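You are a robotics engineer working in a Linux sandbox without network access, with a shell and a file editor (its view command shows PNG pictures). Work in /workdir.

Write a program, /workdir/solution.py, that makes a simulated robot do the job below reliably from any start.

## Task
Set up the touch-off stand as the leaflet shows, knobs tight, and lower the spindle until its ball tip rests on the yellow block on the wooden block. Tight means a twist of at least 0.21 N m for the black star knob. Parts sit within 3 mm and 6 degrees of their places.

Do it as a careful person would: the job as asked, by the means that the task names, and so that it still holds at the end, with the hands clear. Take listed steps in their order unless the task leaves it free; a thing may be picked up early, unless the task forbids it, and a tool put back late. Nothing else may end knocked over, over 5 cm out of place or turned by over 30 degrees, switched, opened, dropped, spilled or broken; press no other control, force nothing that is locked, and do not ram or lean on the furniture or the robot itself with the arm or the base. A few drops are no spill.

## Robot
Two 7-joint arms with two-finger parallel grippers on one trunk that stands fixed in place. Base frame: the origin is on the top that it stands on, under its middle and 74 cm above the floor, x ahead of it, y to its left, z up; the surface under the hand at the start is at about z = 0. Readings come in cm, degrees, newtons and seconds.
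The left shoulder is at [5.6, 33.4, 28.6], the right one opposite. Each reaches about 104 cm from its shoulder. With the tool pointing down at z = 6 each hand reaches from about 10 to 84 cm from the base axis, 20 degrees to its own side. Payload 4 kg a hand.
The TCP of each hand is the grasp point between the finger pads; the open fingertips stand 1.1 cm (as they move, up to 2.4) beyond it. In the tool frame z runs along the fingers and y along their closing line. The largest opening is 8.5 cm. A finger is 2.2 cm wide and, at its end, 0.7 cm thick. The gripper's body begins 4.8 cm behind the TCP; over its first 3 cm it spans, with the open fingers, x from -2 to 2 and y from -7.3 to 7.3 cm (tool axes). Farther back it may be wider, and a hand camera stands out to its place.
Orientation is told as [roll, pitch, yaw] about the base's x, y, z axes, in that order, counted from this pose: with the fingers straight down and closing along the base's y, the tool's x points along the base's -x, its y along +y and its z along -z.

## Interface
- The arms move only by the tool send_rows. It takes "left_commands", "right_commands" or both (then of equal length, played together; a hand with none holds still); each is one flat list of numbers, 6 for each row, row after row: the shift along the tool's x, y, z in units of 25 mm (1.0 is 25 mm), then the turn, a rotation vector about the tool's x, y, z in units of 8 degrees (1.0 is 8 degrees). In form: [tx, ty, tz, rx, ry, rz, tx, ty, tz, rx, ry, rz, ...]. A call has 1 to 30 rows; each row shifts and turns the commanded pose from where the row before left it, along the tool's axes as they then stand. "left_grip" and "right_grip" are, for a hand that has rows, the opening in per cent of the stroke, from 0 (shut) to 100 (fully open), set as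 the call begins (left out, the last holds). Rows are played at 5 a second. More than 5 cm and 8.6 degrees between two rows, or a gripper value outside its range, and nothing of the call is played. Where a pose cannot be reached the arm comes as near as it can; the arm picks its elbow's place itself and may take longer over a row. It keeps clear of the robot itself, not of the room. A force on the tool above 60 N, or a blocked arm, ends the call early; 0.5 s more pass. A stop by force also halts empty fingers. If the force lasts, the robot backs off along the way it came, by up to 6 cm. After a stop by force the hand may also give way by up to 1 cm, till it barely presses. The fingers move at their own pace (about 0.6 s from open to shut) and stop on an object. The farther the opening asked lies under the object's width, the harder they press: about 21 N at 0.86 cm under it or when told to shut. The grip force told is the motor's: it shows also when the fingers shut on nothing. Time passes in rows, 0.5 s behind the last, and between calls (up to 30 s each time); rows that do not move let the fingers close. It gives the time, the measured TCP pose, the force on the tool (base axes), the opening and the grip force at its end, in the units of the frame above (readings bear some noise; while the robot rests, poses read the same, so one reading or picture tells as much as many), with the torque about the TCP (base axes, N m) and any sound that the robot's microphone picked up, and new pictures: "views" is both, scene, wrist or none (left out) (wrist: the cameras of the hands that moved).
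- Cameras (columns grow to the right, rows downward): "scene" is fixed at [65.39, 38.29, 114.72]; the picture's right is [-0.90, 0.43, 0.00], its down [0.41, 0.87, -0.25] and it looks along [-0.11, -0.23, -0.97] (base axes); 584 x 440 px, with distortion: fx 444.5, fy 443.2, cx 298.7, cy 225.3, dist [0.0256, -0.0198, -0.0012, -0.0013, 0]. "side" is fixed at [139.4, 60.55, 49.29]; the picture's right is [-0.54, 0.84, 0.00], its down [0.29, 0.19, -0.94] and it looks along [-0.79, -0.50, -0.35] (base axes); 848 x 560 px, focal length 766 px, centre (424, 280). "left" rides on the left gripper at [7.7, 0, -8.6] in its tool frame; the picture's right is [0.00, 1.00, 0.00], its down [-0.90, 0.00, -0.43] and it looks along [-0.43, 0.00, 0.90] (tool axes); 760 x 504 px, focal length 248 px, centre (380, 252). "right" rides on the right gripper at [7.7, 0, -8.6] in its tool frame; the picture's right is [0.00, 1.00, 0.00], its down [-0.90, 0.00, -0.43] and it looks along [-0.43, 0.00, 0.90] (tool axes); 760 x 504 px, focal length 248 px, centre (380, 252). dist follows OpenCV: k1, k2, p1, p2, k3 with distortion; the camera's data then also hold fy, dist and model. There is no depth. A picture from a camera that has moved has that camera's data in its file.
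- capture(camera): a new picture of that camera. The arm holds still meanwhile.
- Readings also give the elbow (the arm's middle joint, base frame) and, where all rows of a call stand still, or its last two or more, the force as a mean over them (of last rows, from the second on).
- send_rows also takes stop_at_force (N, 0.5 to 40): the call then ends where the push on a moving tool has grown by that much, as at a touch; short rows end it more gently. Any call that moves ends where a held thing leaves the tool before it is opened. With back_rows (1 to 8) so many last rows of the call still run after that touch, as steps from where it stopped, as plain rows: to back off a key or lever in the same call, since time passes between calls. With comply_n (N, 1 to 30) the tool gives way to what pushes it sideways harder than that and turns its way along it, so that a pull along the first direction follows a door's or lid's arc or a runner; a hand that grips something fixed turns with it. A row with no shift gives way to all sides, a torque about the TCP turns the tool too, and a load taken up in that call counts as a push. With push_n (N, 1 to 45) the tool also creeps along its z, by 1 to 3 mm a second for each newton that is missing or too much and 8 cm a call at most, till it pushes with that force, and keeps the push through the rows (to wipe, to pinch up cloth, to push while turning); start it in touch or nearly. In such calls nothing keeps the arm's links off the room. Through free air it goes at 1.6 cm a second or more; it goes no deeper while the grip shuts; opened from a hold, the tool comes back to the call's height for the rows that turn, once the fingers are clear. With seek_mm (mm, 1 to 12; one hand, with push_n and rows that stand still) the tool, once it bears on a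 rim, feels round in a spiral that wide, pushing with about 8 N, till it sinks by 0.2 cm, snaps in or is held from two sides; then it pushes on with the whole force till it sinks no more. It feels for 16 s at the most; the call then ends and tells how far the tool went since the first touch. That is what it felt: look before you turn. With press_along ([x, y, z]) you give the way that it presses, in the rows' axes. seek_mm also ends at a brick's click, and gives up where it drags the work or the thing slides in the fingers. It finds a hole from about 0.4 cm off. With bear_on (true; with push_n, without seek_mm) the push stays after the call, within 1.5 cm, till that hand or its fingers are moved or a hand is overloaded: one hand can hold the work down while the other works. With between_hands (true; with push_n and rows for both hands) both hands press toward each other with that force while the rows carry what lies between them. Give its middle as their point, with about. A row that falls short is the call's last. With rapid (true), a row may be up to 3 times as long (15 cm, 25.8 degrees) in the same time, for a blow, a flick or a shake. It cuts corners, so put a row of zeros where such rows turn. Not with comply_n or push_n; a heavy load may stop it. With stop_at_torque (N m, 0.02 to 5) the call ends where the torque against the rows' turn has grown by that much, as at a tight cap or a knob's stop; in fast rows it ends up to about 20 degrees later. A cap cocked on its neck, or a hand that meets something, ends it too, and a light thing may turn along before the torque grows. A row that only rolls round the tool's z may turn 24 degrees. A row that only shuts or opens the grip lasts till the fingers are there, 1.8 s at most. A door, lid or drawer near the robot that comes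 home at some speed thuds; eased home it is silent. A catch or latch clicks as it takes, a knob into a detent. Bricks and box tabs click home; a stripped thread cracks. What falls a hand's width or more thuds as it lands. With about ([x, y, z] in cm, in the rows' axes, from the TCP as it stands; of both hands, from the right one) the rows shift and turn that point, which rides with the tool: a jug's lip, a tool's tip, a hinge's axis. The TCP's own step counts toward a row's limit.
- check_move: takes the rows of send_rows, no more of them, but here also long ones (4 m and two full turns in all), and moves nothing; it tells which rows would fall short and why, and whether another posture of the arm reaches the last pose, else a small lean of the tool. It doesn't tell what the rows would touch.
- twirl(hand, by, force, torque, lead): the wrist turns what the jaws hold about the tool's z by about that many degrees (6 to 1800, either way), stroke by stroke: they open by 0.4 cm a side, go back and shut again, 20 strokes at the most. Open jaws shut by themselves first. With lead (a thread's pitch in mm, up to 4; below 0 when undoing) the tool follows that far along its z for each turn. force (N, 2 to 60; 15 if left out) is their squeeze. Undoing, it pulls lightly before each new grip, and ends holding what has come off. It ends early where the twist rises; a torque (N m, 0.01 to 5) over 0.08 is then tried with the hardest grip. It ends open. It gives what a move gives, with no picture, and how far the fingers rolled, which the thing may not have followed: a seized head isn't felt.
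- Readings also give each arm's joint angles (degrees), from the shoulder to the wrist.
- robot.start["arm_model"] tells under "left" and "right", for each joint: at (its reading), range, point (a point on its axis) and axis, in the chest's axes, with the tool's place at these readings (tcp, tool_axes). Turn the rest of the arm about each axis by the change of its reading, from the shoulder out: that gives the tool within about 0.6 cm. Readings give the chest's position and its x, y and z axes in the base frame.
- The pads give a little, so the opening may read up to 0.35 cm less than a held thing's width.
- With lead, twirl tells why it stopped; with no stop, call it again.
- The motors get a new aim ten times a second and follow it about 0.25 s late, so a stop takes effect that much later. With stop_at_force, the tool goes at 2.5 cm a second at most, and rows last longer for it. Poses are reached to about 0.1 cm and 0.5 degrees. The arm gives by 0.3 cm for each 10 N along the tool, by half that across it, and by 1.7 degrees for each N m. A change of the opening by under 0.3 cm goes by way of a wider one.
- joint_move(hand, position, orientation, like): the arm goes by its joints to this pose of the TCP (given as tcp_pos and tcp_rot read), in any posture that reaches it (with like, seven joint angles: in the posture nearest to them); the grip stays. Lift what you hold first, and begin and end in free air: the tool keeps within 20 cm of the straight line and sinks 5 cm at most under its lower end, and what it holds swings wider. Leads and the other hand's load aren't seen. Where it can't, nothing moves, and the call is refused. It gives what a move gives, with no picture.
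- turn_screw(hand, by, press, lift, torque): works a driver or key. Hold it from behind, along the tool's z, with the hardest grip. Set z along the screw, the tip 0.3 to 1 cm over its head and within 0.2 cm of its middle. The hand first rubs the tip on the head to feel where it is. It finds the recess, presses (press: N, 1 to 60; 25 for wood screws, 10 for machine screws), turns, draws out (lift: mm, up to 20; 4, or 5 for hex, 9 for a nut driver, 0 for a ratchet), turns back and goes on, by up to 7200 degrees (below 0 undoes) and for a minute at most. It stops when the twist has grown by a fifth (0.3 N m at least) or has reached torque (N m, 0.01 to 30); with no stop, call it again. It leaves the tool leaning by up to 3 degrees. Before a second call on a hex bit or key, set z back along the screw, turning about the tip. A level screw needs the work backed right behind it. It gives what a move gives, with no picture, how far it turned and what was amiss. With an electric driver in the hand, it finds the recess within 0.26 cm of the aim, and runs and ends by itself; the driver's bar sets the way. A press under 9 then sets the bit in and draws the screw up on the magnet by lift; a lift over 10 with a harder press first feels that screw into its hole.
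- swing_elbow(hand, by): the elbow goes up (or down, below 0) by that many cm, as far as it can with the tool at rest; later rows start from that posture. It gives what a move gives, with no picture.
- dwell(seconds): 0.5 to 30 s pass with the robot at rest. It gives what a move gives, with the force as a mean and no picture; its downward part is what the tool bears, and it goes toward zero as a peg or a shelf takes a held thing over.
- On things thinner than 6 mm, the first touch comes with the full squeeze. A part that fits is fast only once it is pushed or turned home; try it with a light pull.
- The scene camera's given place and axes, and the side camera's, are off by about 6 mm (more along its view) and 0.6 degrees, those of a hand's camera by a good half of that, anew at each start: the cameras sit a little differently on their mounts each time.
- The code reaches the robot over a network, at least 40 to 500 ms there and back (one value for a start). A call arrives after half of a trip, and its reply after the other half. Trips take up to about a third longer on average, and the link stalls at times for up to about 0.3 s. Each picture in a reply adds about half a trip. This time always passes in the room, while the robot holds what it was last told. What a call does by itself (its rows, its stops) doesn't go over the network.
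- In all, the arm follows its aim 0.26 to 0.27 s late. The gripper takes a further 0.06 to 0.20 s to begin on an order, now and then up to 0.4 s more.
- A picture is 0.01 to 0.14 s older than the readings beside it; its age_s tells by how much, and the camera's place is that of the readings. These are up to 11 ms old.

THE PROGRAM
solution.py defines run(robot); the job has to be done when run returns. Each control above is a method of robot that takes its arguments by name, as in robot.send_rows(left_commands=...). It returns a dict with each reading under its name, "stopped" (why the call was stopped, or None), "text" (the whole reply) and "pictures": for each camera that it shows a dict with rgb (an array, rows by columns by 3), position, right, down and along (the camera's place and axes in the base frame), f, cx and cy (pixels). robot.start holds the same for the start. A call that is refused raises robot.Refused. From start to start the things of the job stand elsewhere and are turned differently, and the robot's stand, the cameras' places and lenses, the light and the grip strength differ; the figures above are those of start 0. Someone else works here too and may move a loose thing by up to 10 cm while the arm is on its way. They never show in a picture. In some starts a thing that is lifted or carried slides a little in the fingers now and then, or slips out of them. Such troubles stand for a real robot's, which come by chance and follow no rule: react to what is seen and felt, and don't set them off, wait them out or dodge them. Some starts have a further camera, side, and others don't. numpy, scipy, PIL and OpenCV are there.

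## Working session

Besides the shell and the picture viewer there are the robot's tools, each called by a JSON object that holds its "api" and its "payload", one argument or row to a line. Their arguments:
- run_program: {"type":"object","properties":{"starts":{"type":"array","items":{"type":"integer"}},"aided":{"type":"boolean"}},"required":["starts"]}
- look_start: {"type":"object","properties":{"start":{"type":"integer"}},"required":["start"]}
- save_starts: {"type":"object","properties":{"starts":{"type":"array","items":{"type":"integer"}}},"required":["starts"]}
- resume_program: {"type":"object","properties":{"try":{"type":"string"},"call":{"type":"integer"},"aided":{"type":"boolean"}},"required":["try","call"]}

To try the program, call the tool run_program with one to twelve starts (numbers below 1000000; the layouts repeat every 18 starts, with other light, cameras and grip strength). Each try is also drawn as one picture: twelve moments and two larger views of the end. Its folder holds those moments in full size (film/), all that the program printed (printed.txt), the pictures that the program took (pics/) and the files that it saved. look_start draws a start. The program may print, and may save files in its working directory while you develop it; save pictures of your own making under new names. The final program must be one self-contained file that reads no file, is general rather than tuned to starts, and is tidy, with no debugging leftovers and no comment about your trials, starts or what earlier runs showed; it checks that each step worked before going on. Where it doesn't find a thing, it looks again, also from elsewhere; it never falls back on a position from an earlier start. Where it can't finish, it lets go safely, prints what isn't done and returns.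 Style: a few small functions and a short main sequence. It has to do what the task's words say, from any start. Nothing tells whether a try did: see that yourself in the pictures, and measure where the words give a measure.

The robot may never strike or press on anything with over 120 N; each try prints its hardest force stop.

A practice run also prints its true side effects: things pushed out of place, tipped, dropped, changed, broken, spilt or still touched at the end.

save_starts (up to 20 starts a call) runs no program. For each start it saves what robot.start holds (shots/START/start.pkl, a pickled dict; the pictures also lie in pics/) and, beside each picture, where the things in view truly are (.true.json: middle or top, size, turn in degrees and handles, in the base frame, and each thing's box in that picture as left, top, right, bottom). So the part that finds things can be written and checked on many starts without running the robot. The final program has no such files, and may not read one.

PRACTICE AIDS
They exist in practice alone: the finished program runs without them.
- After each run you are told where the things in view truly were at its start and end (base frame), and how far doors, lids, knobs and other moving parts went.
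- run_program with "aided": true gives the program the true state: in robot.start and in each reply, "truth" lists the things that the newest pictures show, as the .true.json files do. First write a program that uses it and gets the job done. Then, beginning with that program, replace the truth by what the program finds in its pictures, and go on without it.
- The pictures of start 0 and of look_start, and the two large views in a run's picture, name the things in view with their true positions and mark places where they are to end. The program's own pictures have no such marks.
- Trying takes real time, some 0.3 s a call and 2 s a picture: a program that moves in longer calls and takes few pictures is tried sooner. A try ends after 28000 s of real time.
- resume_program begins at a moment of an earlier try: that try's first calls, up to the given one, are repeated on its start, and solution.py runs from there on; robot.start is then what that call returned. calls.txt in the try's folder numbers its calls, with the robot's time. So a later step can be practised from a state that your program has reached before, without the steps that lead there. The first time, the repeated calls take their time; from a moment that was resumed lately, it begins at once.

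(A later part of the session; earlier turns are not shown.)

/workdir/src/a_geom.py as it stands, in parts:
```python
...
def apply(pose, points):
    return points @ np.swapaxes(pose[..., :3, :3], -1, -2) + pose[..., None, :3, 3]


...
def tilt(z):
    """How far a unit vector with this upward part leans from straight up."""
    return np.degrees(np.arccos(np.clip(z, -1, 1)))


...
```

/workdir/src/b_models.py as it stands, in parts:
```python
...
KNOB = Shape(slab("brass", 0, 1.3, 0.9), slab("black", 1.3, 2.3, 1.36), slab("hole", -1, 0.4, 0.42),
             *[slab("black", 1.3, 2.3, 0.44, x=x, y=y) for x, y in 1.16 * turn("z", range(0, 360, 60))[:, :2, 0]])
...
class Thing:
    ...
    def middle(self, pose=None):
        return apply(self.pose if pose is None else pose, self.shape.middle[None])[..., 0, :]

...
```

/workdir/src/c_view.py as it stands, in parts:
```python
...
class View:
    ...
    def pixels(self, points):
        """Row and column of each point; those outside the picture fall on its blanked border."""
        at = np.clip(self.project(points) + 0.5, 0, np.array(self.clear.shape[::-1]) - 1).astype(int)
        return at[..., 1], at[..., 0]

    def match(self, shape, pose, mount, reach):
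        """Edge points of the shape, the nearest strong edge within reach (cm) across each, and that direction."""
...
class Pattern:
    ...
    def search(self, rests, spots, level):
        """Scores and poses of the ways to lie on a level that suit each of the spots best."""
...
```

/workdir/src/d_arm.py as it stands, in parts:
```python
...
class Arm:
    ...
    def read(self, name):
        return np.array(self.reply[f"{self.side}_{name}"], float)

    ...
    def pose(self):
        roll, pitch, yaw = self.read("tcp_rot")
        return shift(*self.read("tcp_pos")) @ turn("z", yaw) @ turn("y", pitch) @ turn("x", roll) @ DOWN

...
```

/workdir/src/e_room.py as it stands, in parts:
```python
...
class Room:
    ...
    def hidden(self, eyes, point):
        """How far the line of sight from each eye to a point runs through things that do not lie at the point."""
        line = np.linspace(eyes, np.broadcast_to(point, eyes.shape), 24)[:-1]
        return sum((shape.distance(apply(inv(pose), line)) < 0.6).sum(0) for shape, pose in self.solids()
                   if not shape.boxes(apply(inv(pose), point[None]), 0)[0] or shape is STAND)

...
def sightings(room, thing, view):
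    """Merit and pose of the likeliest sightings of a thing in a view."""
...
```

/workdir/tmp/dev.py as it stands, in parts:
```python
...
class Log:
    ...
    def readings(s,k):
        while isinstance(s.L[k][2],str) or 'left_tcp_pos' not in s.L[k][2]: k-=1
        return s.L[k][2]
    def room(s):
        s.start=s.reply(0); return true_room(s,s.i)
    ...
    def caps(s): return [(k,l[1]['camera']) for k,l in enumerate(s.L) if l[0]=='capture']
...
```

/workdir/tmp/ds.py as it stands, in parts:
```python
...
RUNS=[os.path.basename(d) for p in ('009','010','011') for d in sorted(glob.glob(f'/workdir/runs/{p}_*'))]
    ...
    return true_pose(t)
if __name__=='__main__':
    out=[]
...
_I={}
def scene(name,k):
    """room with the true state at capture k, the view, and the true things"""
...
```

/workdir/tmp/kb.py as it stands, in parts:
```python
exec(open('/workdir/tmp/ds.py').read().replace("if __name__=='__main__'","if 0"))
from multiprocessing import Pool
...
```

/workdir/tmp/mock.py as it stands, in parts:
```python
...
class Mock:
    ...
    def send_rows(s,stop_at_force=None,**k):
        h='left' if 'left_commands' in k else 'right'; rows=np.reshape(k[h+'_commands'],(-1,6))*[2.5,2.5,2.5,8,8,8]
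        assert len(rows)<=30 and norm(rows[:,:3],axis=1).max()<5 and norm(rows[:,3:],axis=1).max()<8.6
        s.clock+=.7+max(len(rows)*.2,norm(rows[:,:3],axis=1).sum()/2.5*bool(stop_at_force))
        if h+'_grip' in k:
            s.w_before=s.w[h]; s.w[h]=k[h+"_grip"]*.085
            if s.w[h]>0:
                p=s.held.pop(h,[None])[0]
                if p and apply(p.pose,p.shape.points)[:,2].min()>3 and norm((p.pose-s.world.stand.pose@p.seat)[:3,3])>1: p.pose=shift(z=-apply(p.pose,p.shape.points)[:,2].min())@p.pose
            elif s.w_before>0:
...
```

```bash
cd /workdir && export OMP_NUM_THREADS=1 OPENBLAS_NUM_THREADS=1 && cat > tmp/kg.py <<'E'
exec(open('/workdir/tmp/ds.py').read().replace("if __name__=='__main__'","if 0"))
from multiprocessing import Pool
# search episodes for knobs: all captures between a loss and the next pick
C=[]
for name in RUNS:
    lost=None
    for l in open(f'/workdir/runs/{name}/printed.txt'):
        m=re.match(r'\s+(?:\[|stop )(\d+)',l)
        if m: k=int(m[1])
        if re.search('CHAOS dropped \w+ knob|knob left the fingers',l) and lost is None: lost=k
        elif 'picked' in l and lost is not None: C.append((name,lost,k)); lost=None
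J=[]
for name,a,b in C:
    g=Log(name); caps=[(k,c) for k,c in g.caps() if a<k<b]; pick=caps[:4]+caps[4:40:3]
    h=g.L[a][1].get('hand') or ('left' if 'left_commands' in g.L[a][1] else 'right')
    J+=[(name,k,c,b,g.readings(a)[h+'_tcp_pos']) for k,c in pick]
def one(j):
    name,k,c,b,at=j; room,v,true=scene(name,k); kn=[p for p in true if p.shape is KNOB]
    _,_,t0=scene(name,max(kk for kk,_ in _I[name][0].caps() if kk<b-6))
    loose=[p for p in kn if not p.seated]
    if not loose: return []
    p=min(loose,key=lambda p:(true[p]['tilt']<5,norm(p.middle()-at))); ctr=p.middle(); vis=v.clear[v.pixels(apply(p.pose,KNOB.points))].mean()>.8 and room.hidden(v.pose[None,:3,3],ctr)[0]==0
    p.pose=None; p.last=np.array(at,float); t=time.process_time()
    S=[(m,p.middle(P),tilt(P[2,2])) for m,P in sightings(room,p,v)]
    return [(name,k,c,vis,norm(ctr-v.pose[:3,3]),true[p]['tilt'],ctr,np.array(at),S,time.process_time()-t)]
if __name__=='__main__':
    print(len(C),len(J))
    with Pool(2) as P: out=sum(P.map(one,J,4),[])
    pickle.dump(out,open('/workdir/tmp/kg.pkl','wb'))
E
cat > tmp/kg2.py <<'E'
import pickle,numpy as np
from numpy.linalg import norm
np.set_printoptions(precision=2,suppress=True,linewidth=170)
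out=pickle.load(open('/workdir/tmp/kg.pkl','rb')); T={}; F={}
for name,k,c,vis,d,tl,ctr,at,S,cpu in out:
    cl=c if c in('scene','side') else 'near' if d<45 else 'far'
    good=[m for m,x,t in S if norm(x-ctr)<3.5]; bad=[(m,x,t) for m,x,t in S if norm(x-ctr)>=3.5]
    if vis: T.setdefault(cl,[]).append(max(good,default=0))
    if vis and max(good,default=0)<.5 and cl!='far': print('MISS',name,k,c,f'd{d:.0f} tilt {tl}',ctr,np.array(good))
    for m,x,t in bad:
        F.setdefault(c if c in('scene','side') else 'wrist',[]).append(m)
        if m>.48: print('   false',name,k,c,f'{m:.2f}',x,f'{t:.0f} from loss {norm((x-at)[:2]):.0f}')
for c,v in T.items(): print('true',c,len(v),np.quantile(v,[.1,.25,.5,.75]))
for c,v in F.items(): print('false',c,len(v),np.sort(v)[::-1][:12])
print('cpu',np.mean([o[-1] for o in out]),'travel',np.sort(list({round(norm((o[6]-o[7])[:2])) for o in out})))
E
time python3 tmp/kg.py && python3 tmp/kg2.py
```

```text
19 142
   false 010_start23 93 left 0.50 [45.91 -8.08  6.85] 65 from loss 48
   false 010_start23 93 left 0.55 [45.47 -7.85  6.7 ] 0 from loss 48
MISS 010_start23 96 side d100 tilt 90 [80.04  2.52  1.5 ] []
MISS 010_start23 103 scene d126 tilt 90 [80.04  2.52  1.5 ] []
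   false 011_start36 302 right 0.52 [45.87  7.99  6.85] 65 from loss 20
   false 011_start36 302 right 0.55 [45.43  7.85  6.7 ] 0 from loss 20
   false 011_start36 303 scene 0.48 [50.34 10.63 14.84] 90 from loss 20
   false 011_start36 303 scene 0.50 [50.57 10.48 14.84] 90 from loss 20
MISS 011_start36 314 scene d118 tilt 180 [44.1  34.8   1.25] []
   false 011_start36 314 scene 0.51 [50.83 10.61 14.84] 90 from loss 20
   false 011_start36 314 scene 0.49 [50.54 10.51 14.84] 90 from loss 20
MISS 011_start36 322 left d21 tilt 180 [44.1  34.8   1.25] []
MISS 011_start36 340 scene d118 tilt 180 [44.1  34.8   1.25] []
   false 011_start36 346 left 0.49 [48.94 10.44 14.84] 90 from loss 19
   false 011_start36 346 left 0.50 [48.98 10.09 14.84] 90 from loss 20
MISS 011_start36 360 left d32 tilt 180 [44.1  34.8   1.25] []
MISS 011_start36 475 left d17 tilt 180 [71.4   5.    1.25] []
   false 011_start36 476 right 0.52 [-12.49   9.96   1.3 ] 65 from loss 77
   false 011_start36 476 right 0.57 [-11.55   9.07   1.15] 0 from loss 76
   false 011_start36 476 right 0.53 [45.87  8.09  6.85] 65 from loss 18
   false 011_start36 476 right 0.50 [45.62  7.8   6.7 ] 0 from loss 19
MISS 011_start36 477 scene d115 tilt 180 [71.4   5.    1.25] []
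   false 011_start36 477 scene 0.51 [50.83 10.58 14.84] 90 from loss 14
   false 011_start36 477 scene 0.50 [50.6  10.16 14.84] 90 from loss 14
   false 011_start40 195 left 0.48 [-7.67 23.07  1.15] 0 from loss 61
   false 011_start40 195 left 0.53 [-4.58 20.76  1.15] 0 from loss 57
   false 011_start40 195 left 0.55 [55.09 -8.37  6.85] 65 from loss 11
   false 011_start40 195 left 0.50 [55.11 -7.79  6.7 ] 0 from loss 12
MISS 011_start40 205 scene d134 tilt 180 [23.9  -3.5   1.25] []
   false 011_start40 212 left 0.50 [-4.59 20.77  1.15] 0 from loss 57
   false 011_start40 212 left 0.51 [55.41 -8.35  6.85] 65 from loss 12
   false 011_start40 212 left 0.51 [55.11 -7.84  6.7 ] 0 from loss 12
   false 011_start40 236 right 0.54 [58.71 -9.99 14.84] 90 from loss 33
MISS 011_start40 242 left d21 tilt 180 [ 10.4  -19.6    1.25] []
MISS 011_start40 315 scene d119 tilt 180 [67.9   0.9   1.25] []
   false 011_start41 257 left 0.50 [ 47.13 -13.82  14.55] 180 from loss 19
MISS 011_start41 260 side d170 tilt 90 [ 15.71 -18.35   1.5 ] []
MISS 011_start41 265 left d20 tilt 90 [ 15.71 -18.35   1.5 ] []
MISS 011_start42 282 scene d139 tilt 65 [ 55.22 -19.74   1.28] []
MISS 011_start42 339 scene d138 tilt 180 [ 62.9  -27.4    1.25] []
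MISS 011_start42 375 scene d139 tilt 180 [ 33.7  -34.4    1.25] []
   false 011_start42 375 scene 0.48 [47.6  -5.13  2.55] 0 from loss 24
MISS 011_start42 380 right d22 tilt 180 [ 33.7  -34.4    1.25] []
MISS 011_start43 276 left d37 tilt 180 [43.6  30.4   1.25] []
MISS 011_start43 287 left d35 tilt 180 [43.6  30.4   1.25] []
MISS 011_start45 175 left d22 tilt 180 [ 45.7  -27.4    1.25] []
   false 011_start47 350 scene 0.52 [37.87 44.87  1.3 ] 65 from loss 49
   false 011_start47 350 scene 0.62 [37.63 43.95  1.15] 0 from loss 48
   false 011_start47 350 scene 0.52 [21.22 -4.62 14.84] 90 from loss 11
   false 011_start47 350 scene 0.52 [21.86 -4.59 14.55] 0 from loss 12
MISS 011_start47 351 side d122 tilt 90 [20.55  4.6   1.5 ] []
   false 011_start47 351 side 0.60 [70.34 -0.76  1.3 ] 65 from loss 58
   false 011_start47 351 side 0.52 [70.39 -0.53  1.3 ] 65 from loss 58
MISS 011_start47 359 scene d149 tilt 90 [20.55  4.6   1.5 ] []
   false 011_start47 365 left 0.49 [71.67 -0.39  1.3 ] 65 from loss 59
MISS 011_start47 368 side d122 tilt 90 [20.55  4.6   1.5 ] []
   false 011_start47 368 side 0.56 [70.47 -0.95  1.44] 90 from loss 58
   false 011_start47 368 side 0.55 [70.39 -0.59  1.3 ] 65 from loss 58
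   false 011_start47 374 right 0.49 [ 78.01 -67.79   1.15] 0 from loss 96
MISS 011_start47 384 scene d149 tilt 90 [20.55  4.6   1.5 ] []
   false 011_start47 384 scene 0.60 [27.27 47.11  1.15] 0 from loss 47
   false 011_start47 384 scene 0.64 [41.44 48.65  1.15] 0 from loss 54
MISS 011_start47 394 side d122 tilt 90 [20.55  4.6   1.5 ] []
MISS 011_start47 411 scene d149 tilt 90 [20.55  4.6   1.5 ] []
   false 011_start47 411 scene 0.50 [ 29.91 -39.36   1.15] 0 from loss 46
   false 011_start47 411 scene 0.48 [26.65 -7.63 14.55] 0 from loss 18
MISS 011_start50 236 side d86 tilt 66 [30.04 12.78  1.38] []
MISS 011_start50 256 right d21 tilt 90 [ 57.11 -31.45   1.5 ] []
   false 011_start50 290 right 0.52 [27.88 -1.07  6.7 ] 0 from loss 41
   false 011_start50 290 right 0.49 [ 28.02 -15.85  14.55] 0 from loss 32
   false 011_start50 299 right 0.48 [27.78 -0.59  6.7 ] 0 from loss 41
   false 011_start50 308 right 0.49 [27.46 -0.27  6.7 ] 0 from loss 41
   false 011_start50 487 left 0.52 [26.01 -4.09 14.7 ] 65 from loss 17
   false 011_start50 487 left 0.51 [26.12 -4.03 14.84] 90 from loss 18
MISS 011_start50 490 side d119 tilt 90 [ 10.45 -18.41   1.5 ] []
true far 10 [0. 0. 0. 0.]
true side 18 [0.   0.   0.71 0.76]
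true scene 14 [0. 0. 0. 0.]
true near 26 [0.   0.   0.65 0.69]
false wrist 217 [0.57 0.55 0.55 0.55 0.54 0.53 0.53 0.52 0.52 0.52 0.52 0.51]
false scene 112 [0.64 0.62 0.6  0.52 0.52 0.52 0.51 0.51 0.5  0.5  0.5  0.49]
false side 28 [0.6  0.56 0.55 0.52 0.48 0.47 0.46 0.45 0.44 0.42 0.41 0.4 ]
cpu 4.170099132683101 travel [ 1  2  3  4  7  8  9 11 13 17 20 21 23 24 29]/workdir/tmp/kg.py:10: SyntaxWarning: invalid escape sequence '\w'
  if re.search('CHAOS dropped \w+ knob|knob left the fingers',l) and lost is None: lost=k

real	5m45.230s
user	10m40.690s
sys	0m29.535s
```

```bash
cd /workdir; ls; cat build.sh; wc -l src/*
```

```text
__pycache__
build.sh
lib0.py
lib1.py
pics
runs
shots
solution.py
src
start0
tmp
#!/bin/bash
# build.sh [dev]
cd /workdir
python3 - "$1" <<'P'
import glob,sys
s="\n\n\n".join(open(f).read().strip("\n") for f in sorted(glob.glob("src/[a-z]_*.py")))+"\n"
if sys.argv[1]: s+=open("tmp/tail.py").read().replace("#CHAOS",open("tmp/chaos.py").read() if sys.argv[1]=="chaos" else "")
open("solution.py","w").write(s); compile(s,"s","exec"); print(s.count("\n"),"lines")
P
  192 src/a_geom.py
  105 src/b_models.py
  171 src/c_view.py
  168 src/d_arm.py
  188 src/e_room.py
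  175 src/f_plan.py
  131 src/g_move.py
  299 src/h_work.py
 1429 total
```

```bash
cd /workdir; cat src/a_geom* src/b_models*
```

```text
"""Set up the touch-off stand as its leaflet shows.

Every thing has a model that is matched to the pictures by colour and then by its edges. Grips and arm postures are
chosen against these models. Lengths are in cm and angles in degrees; a pose is a 4 x 4 matrix in the base frame.
"""
import itertools
import warnings
from contextlib import contextmanager, suppress
from dataclasses import dataclass, field, replace
from operator import itemgetter

import cv2
import numpy as np
from numpy.linalg import inv, norm
from scipy.sparse.csgraph import dijkstra
from scipy.spatial.transform import Rotation

BOTH = (-1, 1)
RANDOM = np.random.default_rng(0)


class Trouble(Exception):
    """A step did not go as planned."""


class Slip(Trouble):
    """A part left the fingers."""


class Refusal(Trouble):
    """The robot would not make a move."""


# ---------------------------------------------------------------- poses and shapes


def shift(x=0.0, y=0.0, z=0.0):
    """Translations; the arguments may be arrays."""
    offset = np.stack(np.broadcast_arrays(x, y, z), -1)
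    pose = np.tile(np.eye(4), offset.shape[:-1] + (1, 1))
    pose[..., :3, 3] = offset
    return pose


def turn(axis, angle):
    """Rotations about 'x', 'y' or 'z'; the angle may be an array."""
    angle = np.radians(angle)
    i, j = {"x": (1, 2), "y": (2, 0), "z": (0, 1)}[axis]
    pose = np.tile(np.eye(4), np.shape(angle) + (1, 1))
    pose[..., i, i] = pose[..., j, j] = np.cos(angle)
    pose[..., j, i], pose[..., i, j] = np.sin(angle), -np.sin(angle)
    return pose


def motion(step):
    """The poses of steps, each a shift and a rotation vector."""
    pose = shift(*step[..., :3].T)
    pose[..., :3, :3] = Rotation.from_rotvec(step[..., 3:], degrees=True).as_matrix()
    return pose


def step_of(pose):
    return np.concatenate([pose[..., :3, 3], Rotation.from_matrix(pose[..., :3, :3]).as_rotvec(degrees=True)], -1)


def halfway(first, second):
    return first @ motion(step_of(inv(first) @ second) / 2)


def apply(pose, points):
    return points @ np.swapaxes(pose[..., :3, :3], -1, -2) + pose[..., None, :3, 3]


def unit(v):
    return v / np.maximum(norm(v, axis=-1, keepdims=True), 1e-9)


def tilt(z):
    """How far a unit vector with this upward part leans from straight up."""
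    return np.degrees(np.arccos(np.clip(z, -1, 1)))


def grid(*ranges):
    return np.stack(np.meshgrid(*ranges, indexing="ij"), -1).reshape(-1, len(ranges)).astype(float)


def slab(colour, z0, z1, a, b=None, r=None, x=0.0, y=0.0):
    """An upright prism with half sizes a, b and corner radius r; with a alone, a cylinder."""
    return colour, (x, y, z0, z1, a, a if b is None else b, a if r is None else r)


def outline(a, b, r, spacing):
    """Evenly spaced points and outward normals round a rounded rectangle."""
    angle = np.radians(np.r_[np.arange(0.01, 360, 4.999), 360.01])
    normal = np.c_[np.cos(angle), np.sin(angle)]
    point = np.sign(normal) * [a - r, b - r] + r * normal
    run = np.r_[0, np.cumsum(norm(np.diff(point, axis=0), axis=1))]
    at = np.linspace(0, run[-1], max(8, int(run[-1] / spacing)), endpoint=False)
    point = np.c_[np.interp(at, run, point[:, 0]), np.interp(at, run, point[:, 1])]
    return point, unit(point - np.clip(point, [r - a, r - b], [a - r, b - r]))


class Shape:
    """A solid made of prisms, painted in their order. A 'hole' is cut out; an 'any' prism has no set look."""

    def __init__(self, *slabs):
        self.colours = np.array([colour for colour, _ in slabs])
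        self.prisms = np.array([sizes for _, sizes in slabs], np.float32)
        self.hollow, self.painted = self.colours == "hole", ~np.isin(self.colours, ("hole", "any"))
        x, y, z0, z1, a, b, _ = self.prisms[~self.hollow].T
        self.low, self.high = np.min([x - a, y - b, z0], 1), np.max([x + a, y + b, z1], 1)
        self.middle, self.radius = (self.low + self.high) / 2, norm(self.high - self.low) / 2
        self.spacing = 0.1 + self.radius / 60
        ends = [np.vstack([self.rim(prism, z) for z in prism[2:4]]) for prism in self.prisms]
        self.hulls = [rims[:, :3] for rims, hollow in zip(ends, self.hollow) if not hollow]
        self.points = np.vstack(self.hulls)
        self.rims = np.vstack([rims[self.visible(rims, colour)] for rims, colour in zip(ends, self.colours)])

    def visible(self, rims, colour):
        """Which rim points make an edge: those on the surface that have no prism of their colour beside them."""
        beside = self.distances(rims[:, :3] + 0.03 * np.cross(rims[:, 3:], [0, 0, 1]))[:, self.colours == colour]
        return (abs(self.distance(rims[:, :3])) < 0.006) & (beside.min(1) > 0.002) & (colour != "any")

    def distances(self, points):
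        """Signed distance of points from each prism."""
        x, y, z0, z1, a, b, r = self.prisms.T
        px, py, pz = np.moveaxis(points.astype(np.float32), -1, 0)[..., None]
        dx, dy, dz = abs(px - x) - (a - r), abs(py - y) - (b - r), np.maximum(z0 - pz, pz - z1)
        side = np.sqrt(np.maximum(dx, 0) ** 2 + np.maximum(dy, 0) ** 2) + np.minimum(np.maximum(dx, dy), 0) - r
        return np.sqrt(np.maximum(side, 0) ** 2 + np.maximum(dz, 0) ** 2) + np.minimum(np.maximum(side, dz), 0)

    def distance(self, points):
        each = self.distances(points)
        return np.maximum(each[..., ~self.hollow].min(-1), -each[..., self.hollow].min(-1, initial=1e3))

    def boxes(self, points, margin):
        """Whether points lie within a margin of the shape's box."""
        return (abs(points - self.middle) < self.high - self.middle + margin).all(-1)

    def rim(self, prism, z):
        """Points and tangents round a prism's end, or round a hole's mouth."""
        x, y, _, _, a, b, r = prism
        z = np.clip(z, self.low[2], self.high[2])
        point, normal = outline(a, b, r, self.spacing)
        return np.c_[point + [x, y], np.full(len(point), z), -normal[:, 1], normal[:, 0], np.zeros(len(point))]

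    def edges(self, eye):
        """Points and tangents of the rims and side contours that can be seen from the eye."""
        rows = [self.rims]
        for (x, y, z0, z1, a, b, r), side in itertools.product(self.prisms[self.painted], BOTH):
            corner = np.zeros(2)
            for _ in range(2):
                ray = eye[:2] - [x, y] - corner
                angle = np.arctan2(ray[1], ray[0]) + side * np.arccos(min(1, r / norm(ray)))
                normal = np.array([np.cos(angle), np.sin(angle)])
                corner = np.sign(normal) * [a - r, b - r]
            heights = np.arange(z0 + self.spacing / 2, z1, self.spacing)
            rows.append(np.reshape([(*(corner + r * normal + [x, y]), z, 0, 0, 1) for z in heights], (-1, 6)))
        rows = np.vstack(rows)
        sight = rows[:, None, :3] + unit(eye - rows[:, None, :3]) * np.geomspace(0.1, self.radius, 16)[:, None]
        return rows[self.distance(sight).min(1) > -0.012]

    def cast(self, eyes, count):
        """Rays from each eye at and around the shape: a point on each, and its colour ('around' for a near miss)."""
        pad = 0.5 + self.radius / 12
        spread = np.arange(count)[:, None] * [0.8192, 0.6710, 0.5497] % 1
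        aims = self.low - pad + spread * (self.high - self.low + 2 * pad)
        rays = unit(aims - eyes[:, None])
        points = aims - rays * (((aims - self.middle) * rays).sum(-1, keepdims=True) + self.radius)
        nearest = np.inf
        for _ in range(20):
            gap = np.clip(self.distance(points), 0, self.radius)
            points, nearest = points + rays * gap[..., None], np.minimum(nearest, gap)
        touched = (self.distances(points) < 0.06) & ~self.hollow
        colours = self.colours[len(self.colours) - 1 - touched[..., ::-1].argmax(-1)]
        hit = nearest < 0.05
        return np.where(hit[..., None], points, aims), np.where(hit, colours, np.where(nearest > 0.07, "around", "any"))

    def balls(self):
        """Balls (x, y, z, radius, margin) that fill the shape's box."""
        cells = np.ceil((self.high - self.low) / 1.8)
        size = (self.high - self.low) / cells
        centres = self.low + size * (grid(*map(np.arange, cells)) + 0.5)
        return np.c_[centres, np.tile([norm(size) / 2.5, 0], (len(centres), 1))]

    def moved(self, pose, axes, steps):
        """The pose after steps along and about the axes of another pose, laid through the shape's middle."""
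        pivot = axes.copy()
        pivot[:3, 3] = apply(pose, self.middle[None])[0]
        return pivot @ motion(steps) @ inv(pivot) @ pose


# ---------------------------------------------------------------- the things of the job

PLATE_TOP, PIN_X, POST_X, POST_TOP = 1.4, 4.7, 8.8, 11.75
STAND = Shape(
    slab("plate", 0, PLATE_TOP, 13.5, 6, 0.2),
    slab("yellow", PLATE_TOP - 0.02, PLATE_TOP + 0.003, 6.05, 0.7, 0.02, y=-4.95),
    *[slab("white", PLATE_TOP - 0.02, PLATE_TOP, 0.43, x=12.3 * i, y=4.8 * j) for i in BOTH for j in BOTH],
    *[slab("any", PLATE_TOP, PLATE_TOP + 1.3, 0.42, x=PIN_X * i) for i in BOTH],
    *[slab("cream", PLATE_TOP, POST_TOP, 1.2, x=POST_X * i) for i in BOTH],
    *[slab("steel", POST_TOP, POST_TOP + 1.2, 0.59, x=POST_X * i) for i in BOTH],
    *[slab("steel", POST_TOP, POST_TOP + 2.55, 0.35, x=POST_X * i) for i in BOTH])
HOLDER = Shape(slab("white", 0, 0.6, 4.15, 3, 0.3), slab("white", 0.6, 8, 2.65), slab("hole", 1, 10, 1.95))
LEAFLET = Shape(slab("any", -7, -0.1, 21, 14.85, 0.02), slab("white", -0.1, 0, 21, 14.85, 0.02))
WOOD = Shape(slab("wood", 0, 3.6, 6, 2.7, 0.2), slab("steel", 3.6, 4.1, 5.98, 2.68, 0.2),
             slab("wood", 3.5, 3.6, 3.08, 2.08, 0.05), slab("hole", 3.6, 6, 3.08, 2.08, 0.05),
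             *[slab("hole", -2, 6, 0.48, x=PIN_X * i) for i in BOTH])
YELLOW = Shape(slab("yellow", 0, 1.73, 3, 2, 0.6), slab("any", 1.7, 2.39, 2.6, 1.6, 0.45),
               slab("yellow", 2.38, 2.39, 2.6, 1.6, 0.45), slab("yellow", 2.39, 2.394, 2.15, 1.2, 0.5),
               slab("yellow", 2.394, 2.398, 1.92, 0.97, 0.3))
BRIDGE = Shape(slab("blue", 0, 1.6, 10.28, 2.68, 0.2), slab("hole", -2, 4, 2.2),
               *[slab("hole", -2, 4, 0.66, x=POST_X * i) for i in BOTH])
BUSHING = Shape(slab("yellow", 0, 2.2, 2.13), slab("yellow", 2.2, 3.1, 2.52), slab("hole", -2, 5, 1.88),
                slab("hole", 2.95, 5, 2.04))
KNOB = Shape(slab("brass", 0, 1.3, 0.9), slab("black", 1.3, 2.3, 1.36), slab("hole", -1, 0.4, 0.42),
             *[slab("black", 1.3, 2.3, 0.44, x=x, y=y) for x, y in 1.16 * turn("z", range(0, 360, 60))[:, :2, 0]])
SPINDLE = Shape(slab("red", 0.05, 0.58, 0.3), slab("any", 0.5, 2.2, 0.1), slab("black", 2.2, 3.25, 0.81),
                slab("any", 3.25, 4.2, 1.25), slab("steel", 4.2, 11.17, 1.8), slab("red", 9.8, 10.58, 1.82),
                slab("black", 11.17, 12.72, 1.81))


POLE = [(Shape(slab("any", 0, 5, 5.6), slab("any", 5, 12, 4), slab("any", 7.3, 10.2, 8.7, 2.7, 1, x=-1.5)), shift()),
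        (Shape(slab("any", 0, 80, 2.6)), shift(z=10) @ turn("y", -10.5))]
UPRIGHT, ON_END, ON_SIDE, INVERTED = turn("y", 0), turn("y", 90), turn("x", 90), turn("y", 180)


def resting(shape, *turns):
    """Poses of the shape, turned in these ways, that lie on the plane z = 0 with its middle over the origin."""
    return np.array([shift(*-apply(way, shape.middle[None])[0, :2], -apply(way, shape.points)[:, 2].min()) @ way
                     for way in turns])


@dataclass(eq=False)
class Thing:
    name: str
    shape: Shape
    colour: str  # the colour to look for
    rests: np.ndarray  # the ways it can lie; each needs no fewer turnings than the one before
    holds: list = ()  # where to grip it: a frame with y along the closing line, the width there, and a cost
    symmetry: int = 2  # so many turns about its z look alike
    seat: np.ndarray = None  # its place on the stand
    entry: float = 0  # how far over its seat it may first touch
    fall: float = 0  # how far over its seat it is let go
    play: float = 0.25  # and by how much more it may be
    lean: float = 40  # how far from straight down the hand may lean there
    pose: np.ndarray = None  # None while it is not known where it is
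    seated: bool = False
    jams: int = 0  # how often it has not come home in the present grip
    searches: int = 0  # how often the whole table was searched for it in vain
    last: np.ndarray = None  # where it was when it was lost
    missed: list = field(default_factory=list)  # places where it seemed to be and was not

    def middle(self, pose=None):
        return apply(self.pose if pose is None else pose, self.shape.middle[None])[..., 0, :]

    def covers(self, point):
        """Whether a point lies in the thing or hard by it."""
        return self.pose is not None and self.shape.boxes(apply(inv(self.pose), point[None]), 1.1)[0]

    def lose(self):
        self.last, self.pose = self.middle(), None

    def doubt(self, pose):
        """How much less a sighting counts if it is an unusual one, or one that has misled before."""
        misled = sum(norm(self.middle(pose) - spot) < 3 for spot in self.missed)
        return (0.1 if self.last is None else 0.03) * (pose[2, :3] @ self.rests[0, 2, :3] < 0.7) + 0.15 * misled

    def alike(self):
        return turn("z", np.arange(self.symmetry) * 360 / self.symmetry)

    def nearest(self, pose, wanted):
        """Of the poses that look like this one, the nearest to the wanted one."""
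        return min(pose @ self.alike(), key=lambda each: norm((each - wanted)[:3, :3]))


def parts_in_order():
    """The loose parts in the leaflet's order."""
    def knob(name, x):
        return Thing(name, KNOB, "black", resting(KNOB, UPRIGHT, *turn("y", [65, 90]) @ turn("z", 30), INVERTED),
                     [(shift(z=1.85), 3.1, 0), (shift(z=0.4), 1.8, 4), (shift(z=1.8) @ turn("x", 35), 3.3, 20)], 24,
                     shift(x, 0, 13.4), entry=1, fall=0.75, play=0.5, lean=1)

    return [
        Thing("wooden block", WOOD, "wood", resting(WOOD, UPRIGHT, ON_END, ON_SIDE, INVERTED),
              [(shift(z=2.9), 5.4, 0), (shift(1.8, 0, 2.9), 5.4, 0.3), (shift(z=2.05) @ ON_SIDE, 4.1, 4)], 2,
              shift(z=PLATE_TOP), entry=1.3),
        Thing("yellow block", YELLOW, "yellow", resting(YELLOW, UPRIGHT, ON_SIDE, ON_END, INVERTED),
              [(shift(z=1.35), 4, 0), (shift(z=1.35) @ turn("z", 90), 6, 0)], 2, shift(z=5), entry=0.5),
        Thing("bridge", BRIDGE, "blue", resting(BRIDGE, UPRIGHT),
              [(shift(z=0.95), 5.36, 0), (shift(2, 0, 0.95), 5.36, 0.6)], 2, shift(z=11.8), entry=2.6),
        knob("first knob", -POST_X), knob("second knob", POST_X),
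        Thing("bushing", BUSHING, "yellow", resting(BUSHING, UPRIGHT, turn("y", 80), INVERTED),
              [(shift(z=2.65), 5.05, 0), (shift(z=0.8), 4.26, 4)], 24, shift(z=11.2), entry=2.2, fall=0.7, play=0.7),
        Thing("spindle", SPINDLE, "red", resting(SPINDLE, ON_END),
              [(shift(z=9.2), 3.6, 0), (shift(z=10.6), 3.6, 1), (shift(z=6.4), 3.6, 4)], 24,
              shift(z=7.4), entry=7, lean=100)]
```

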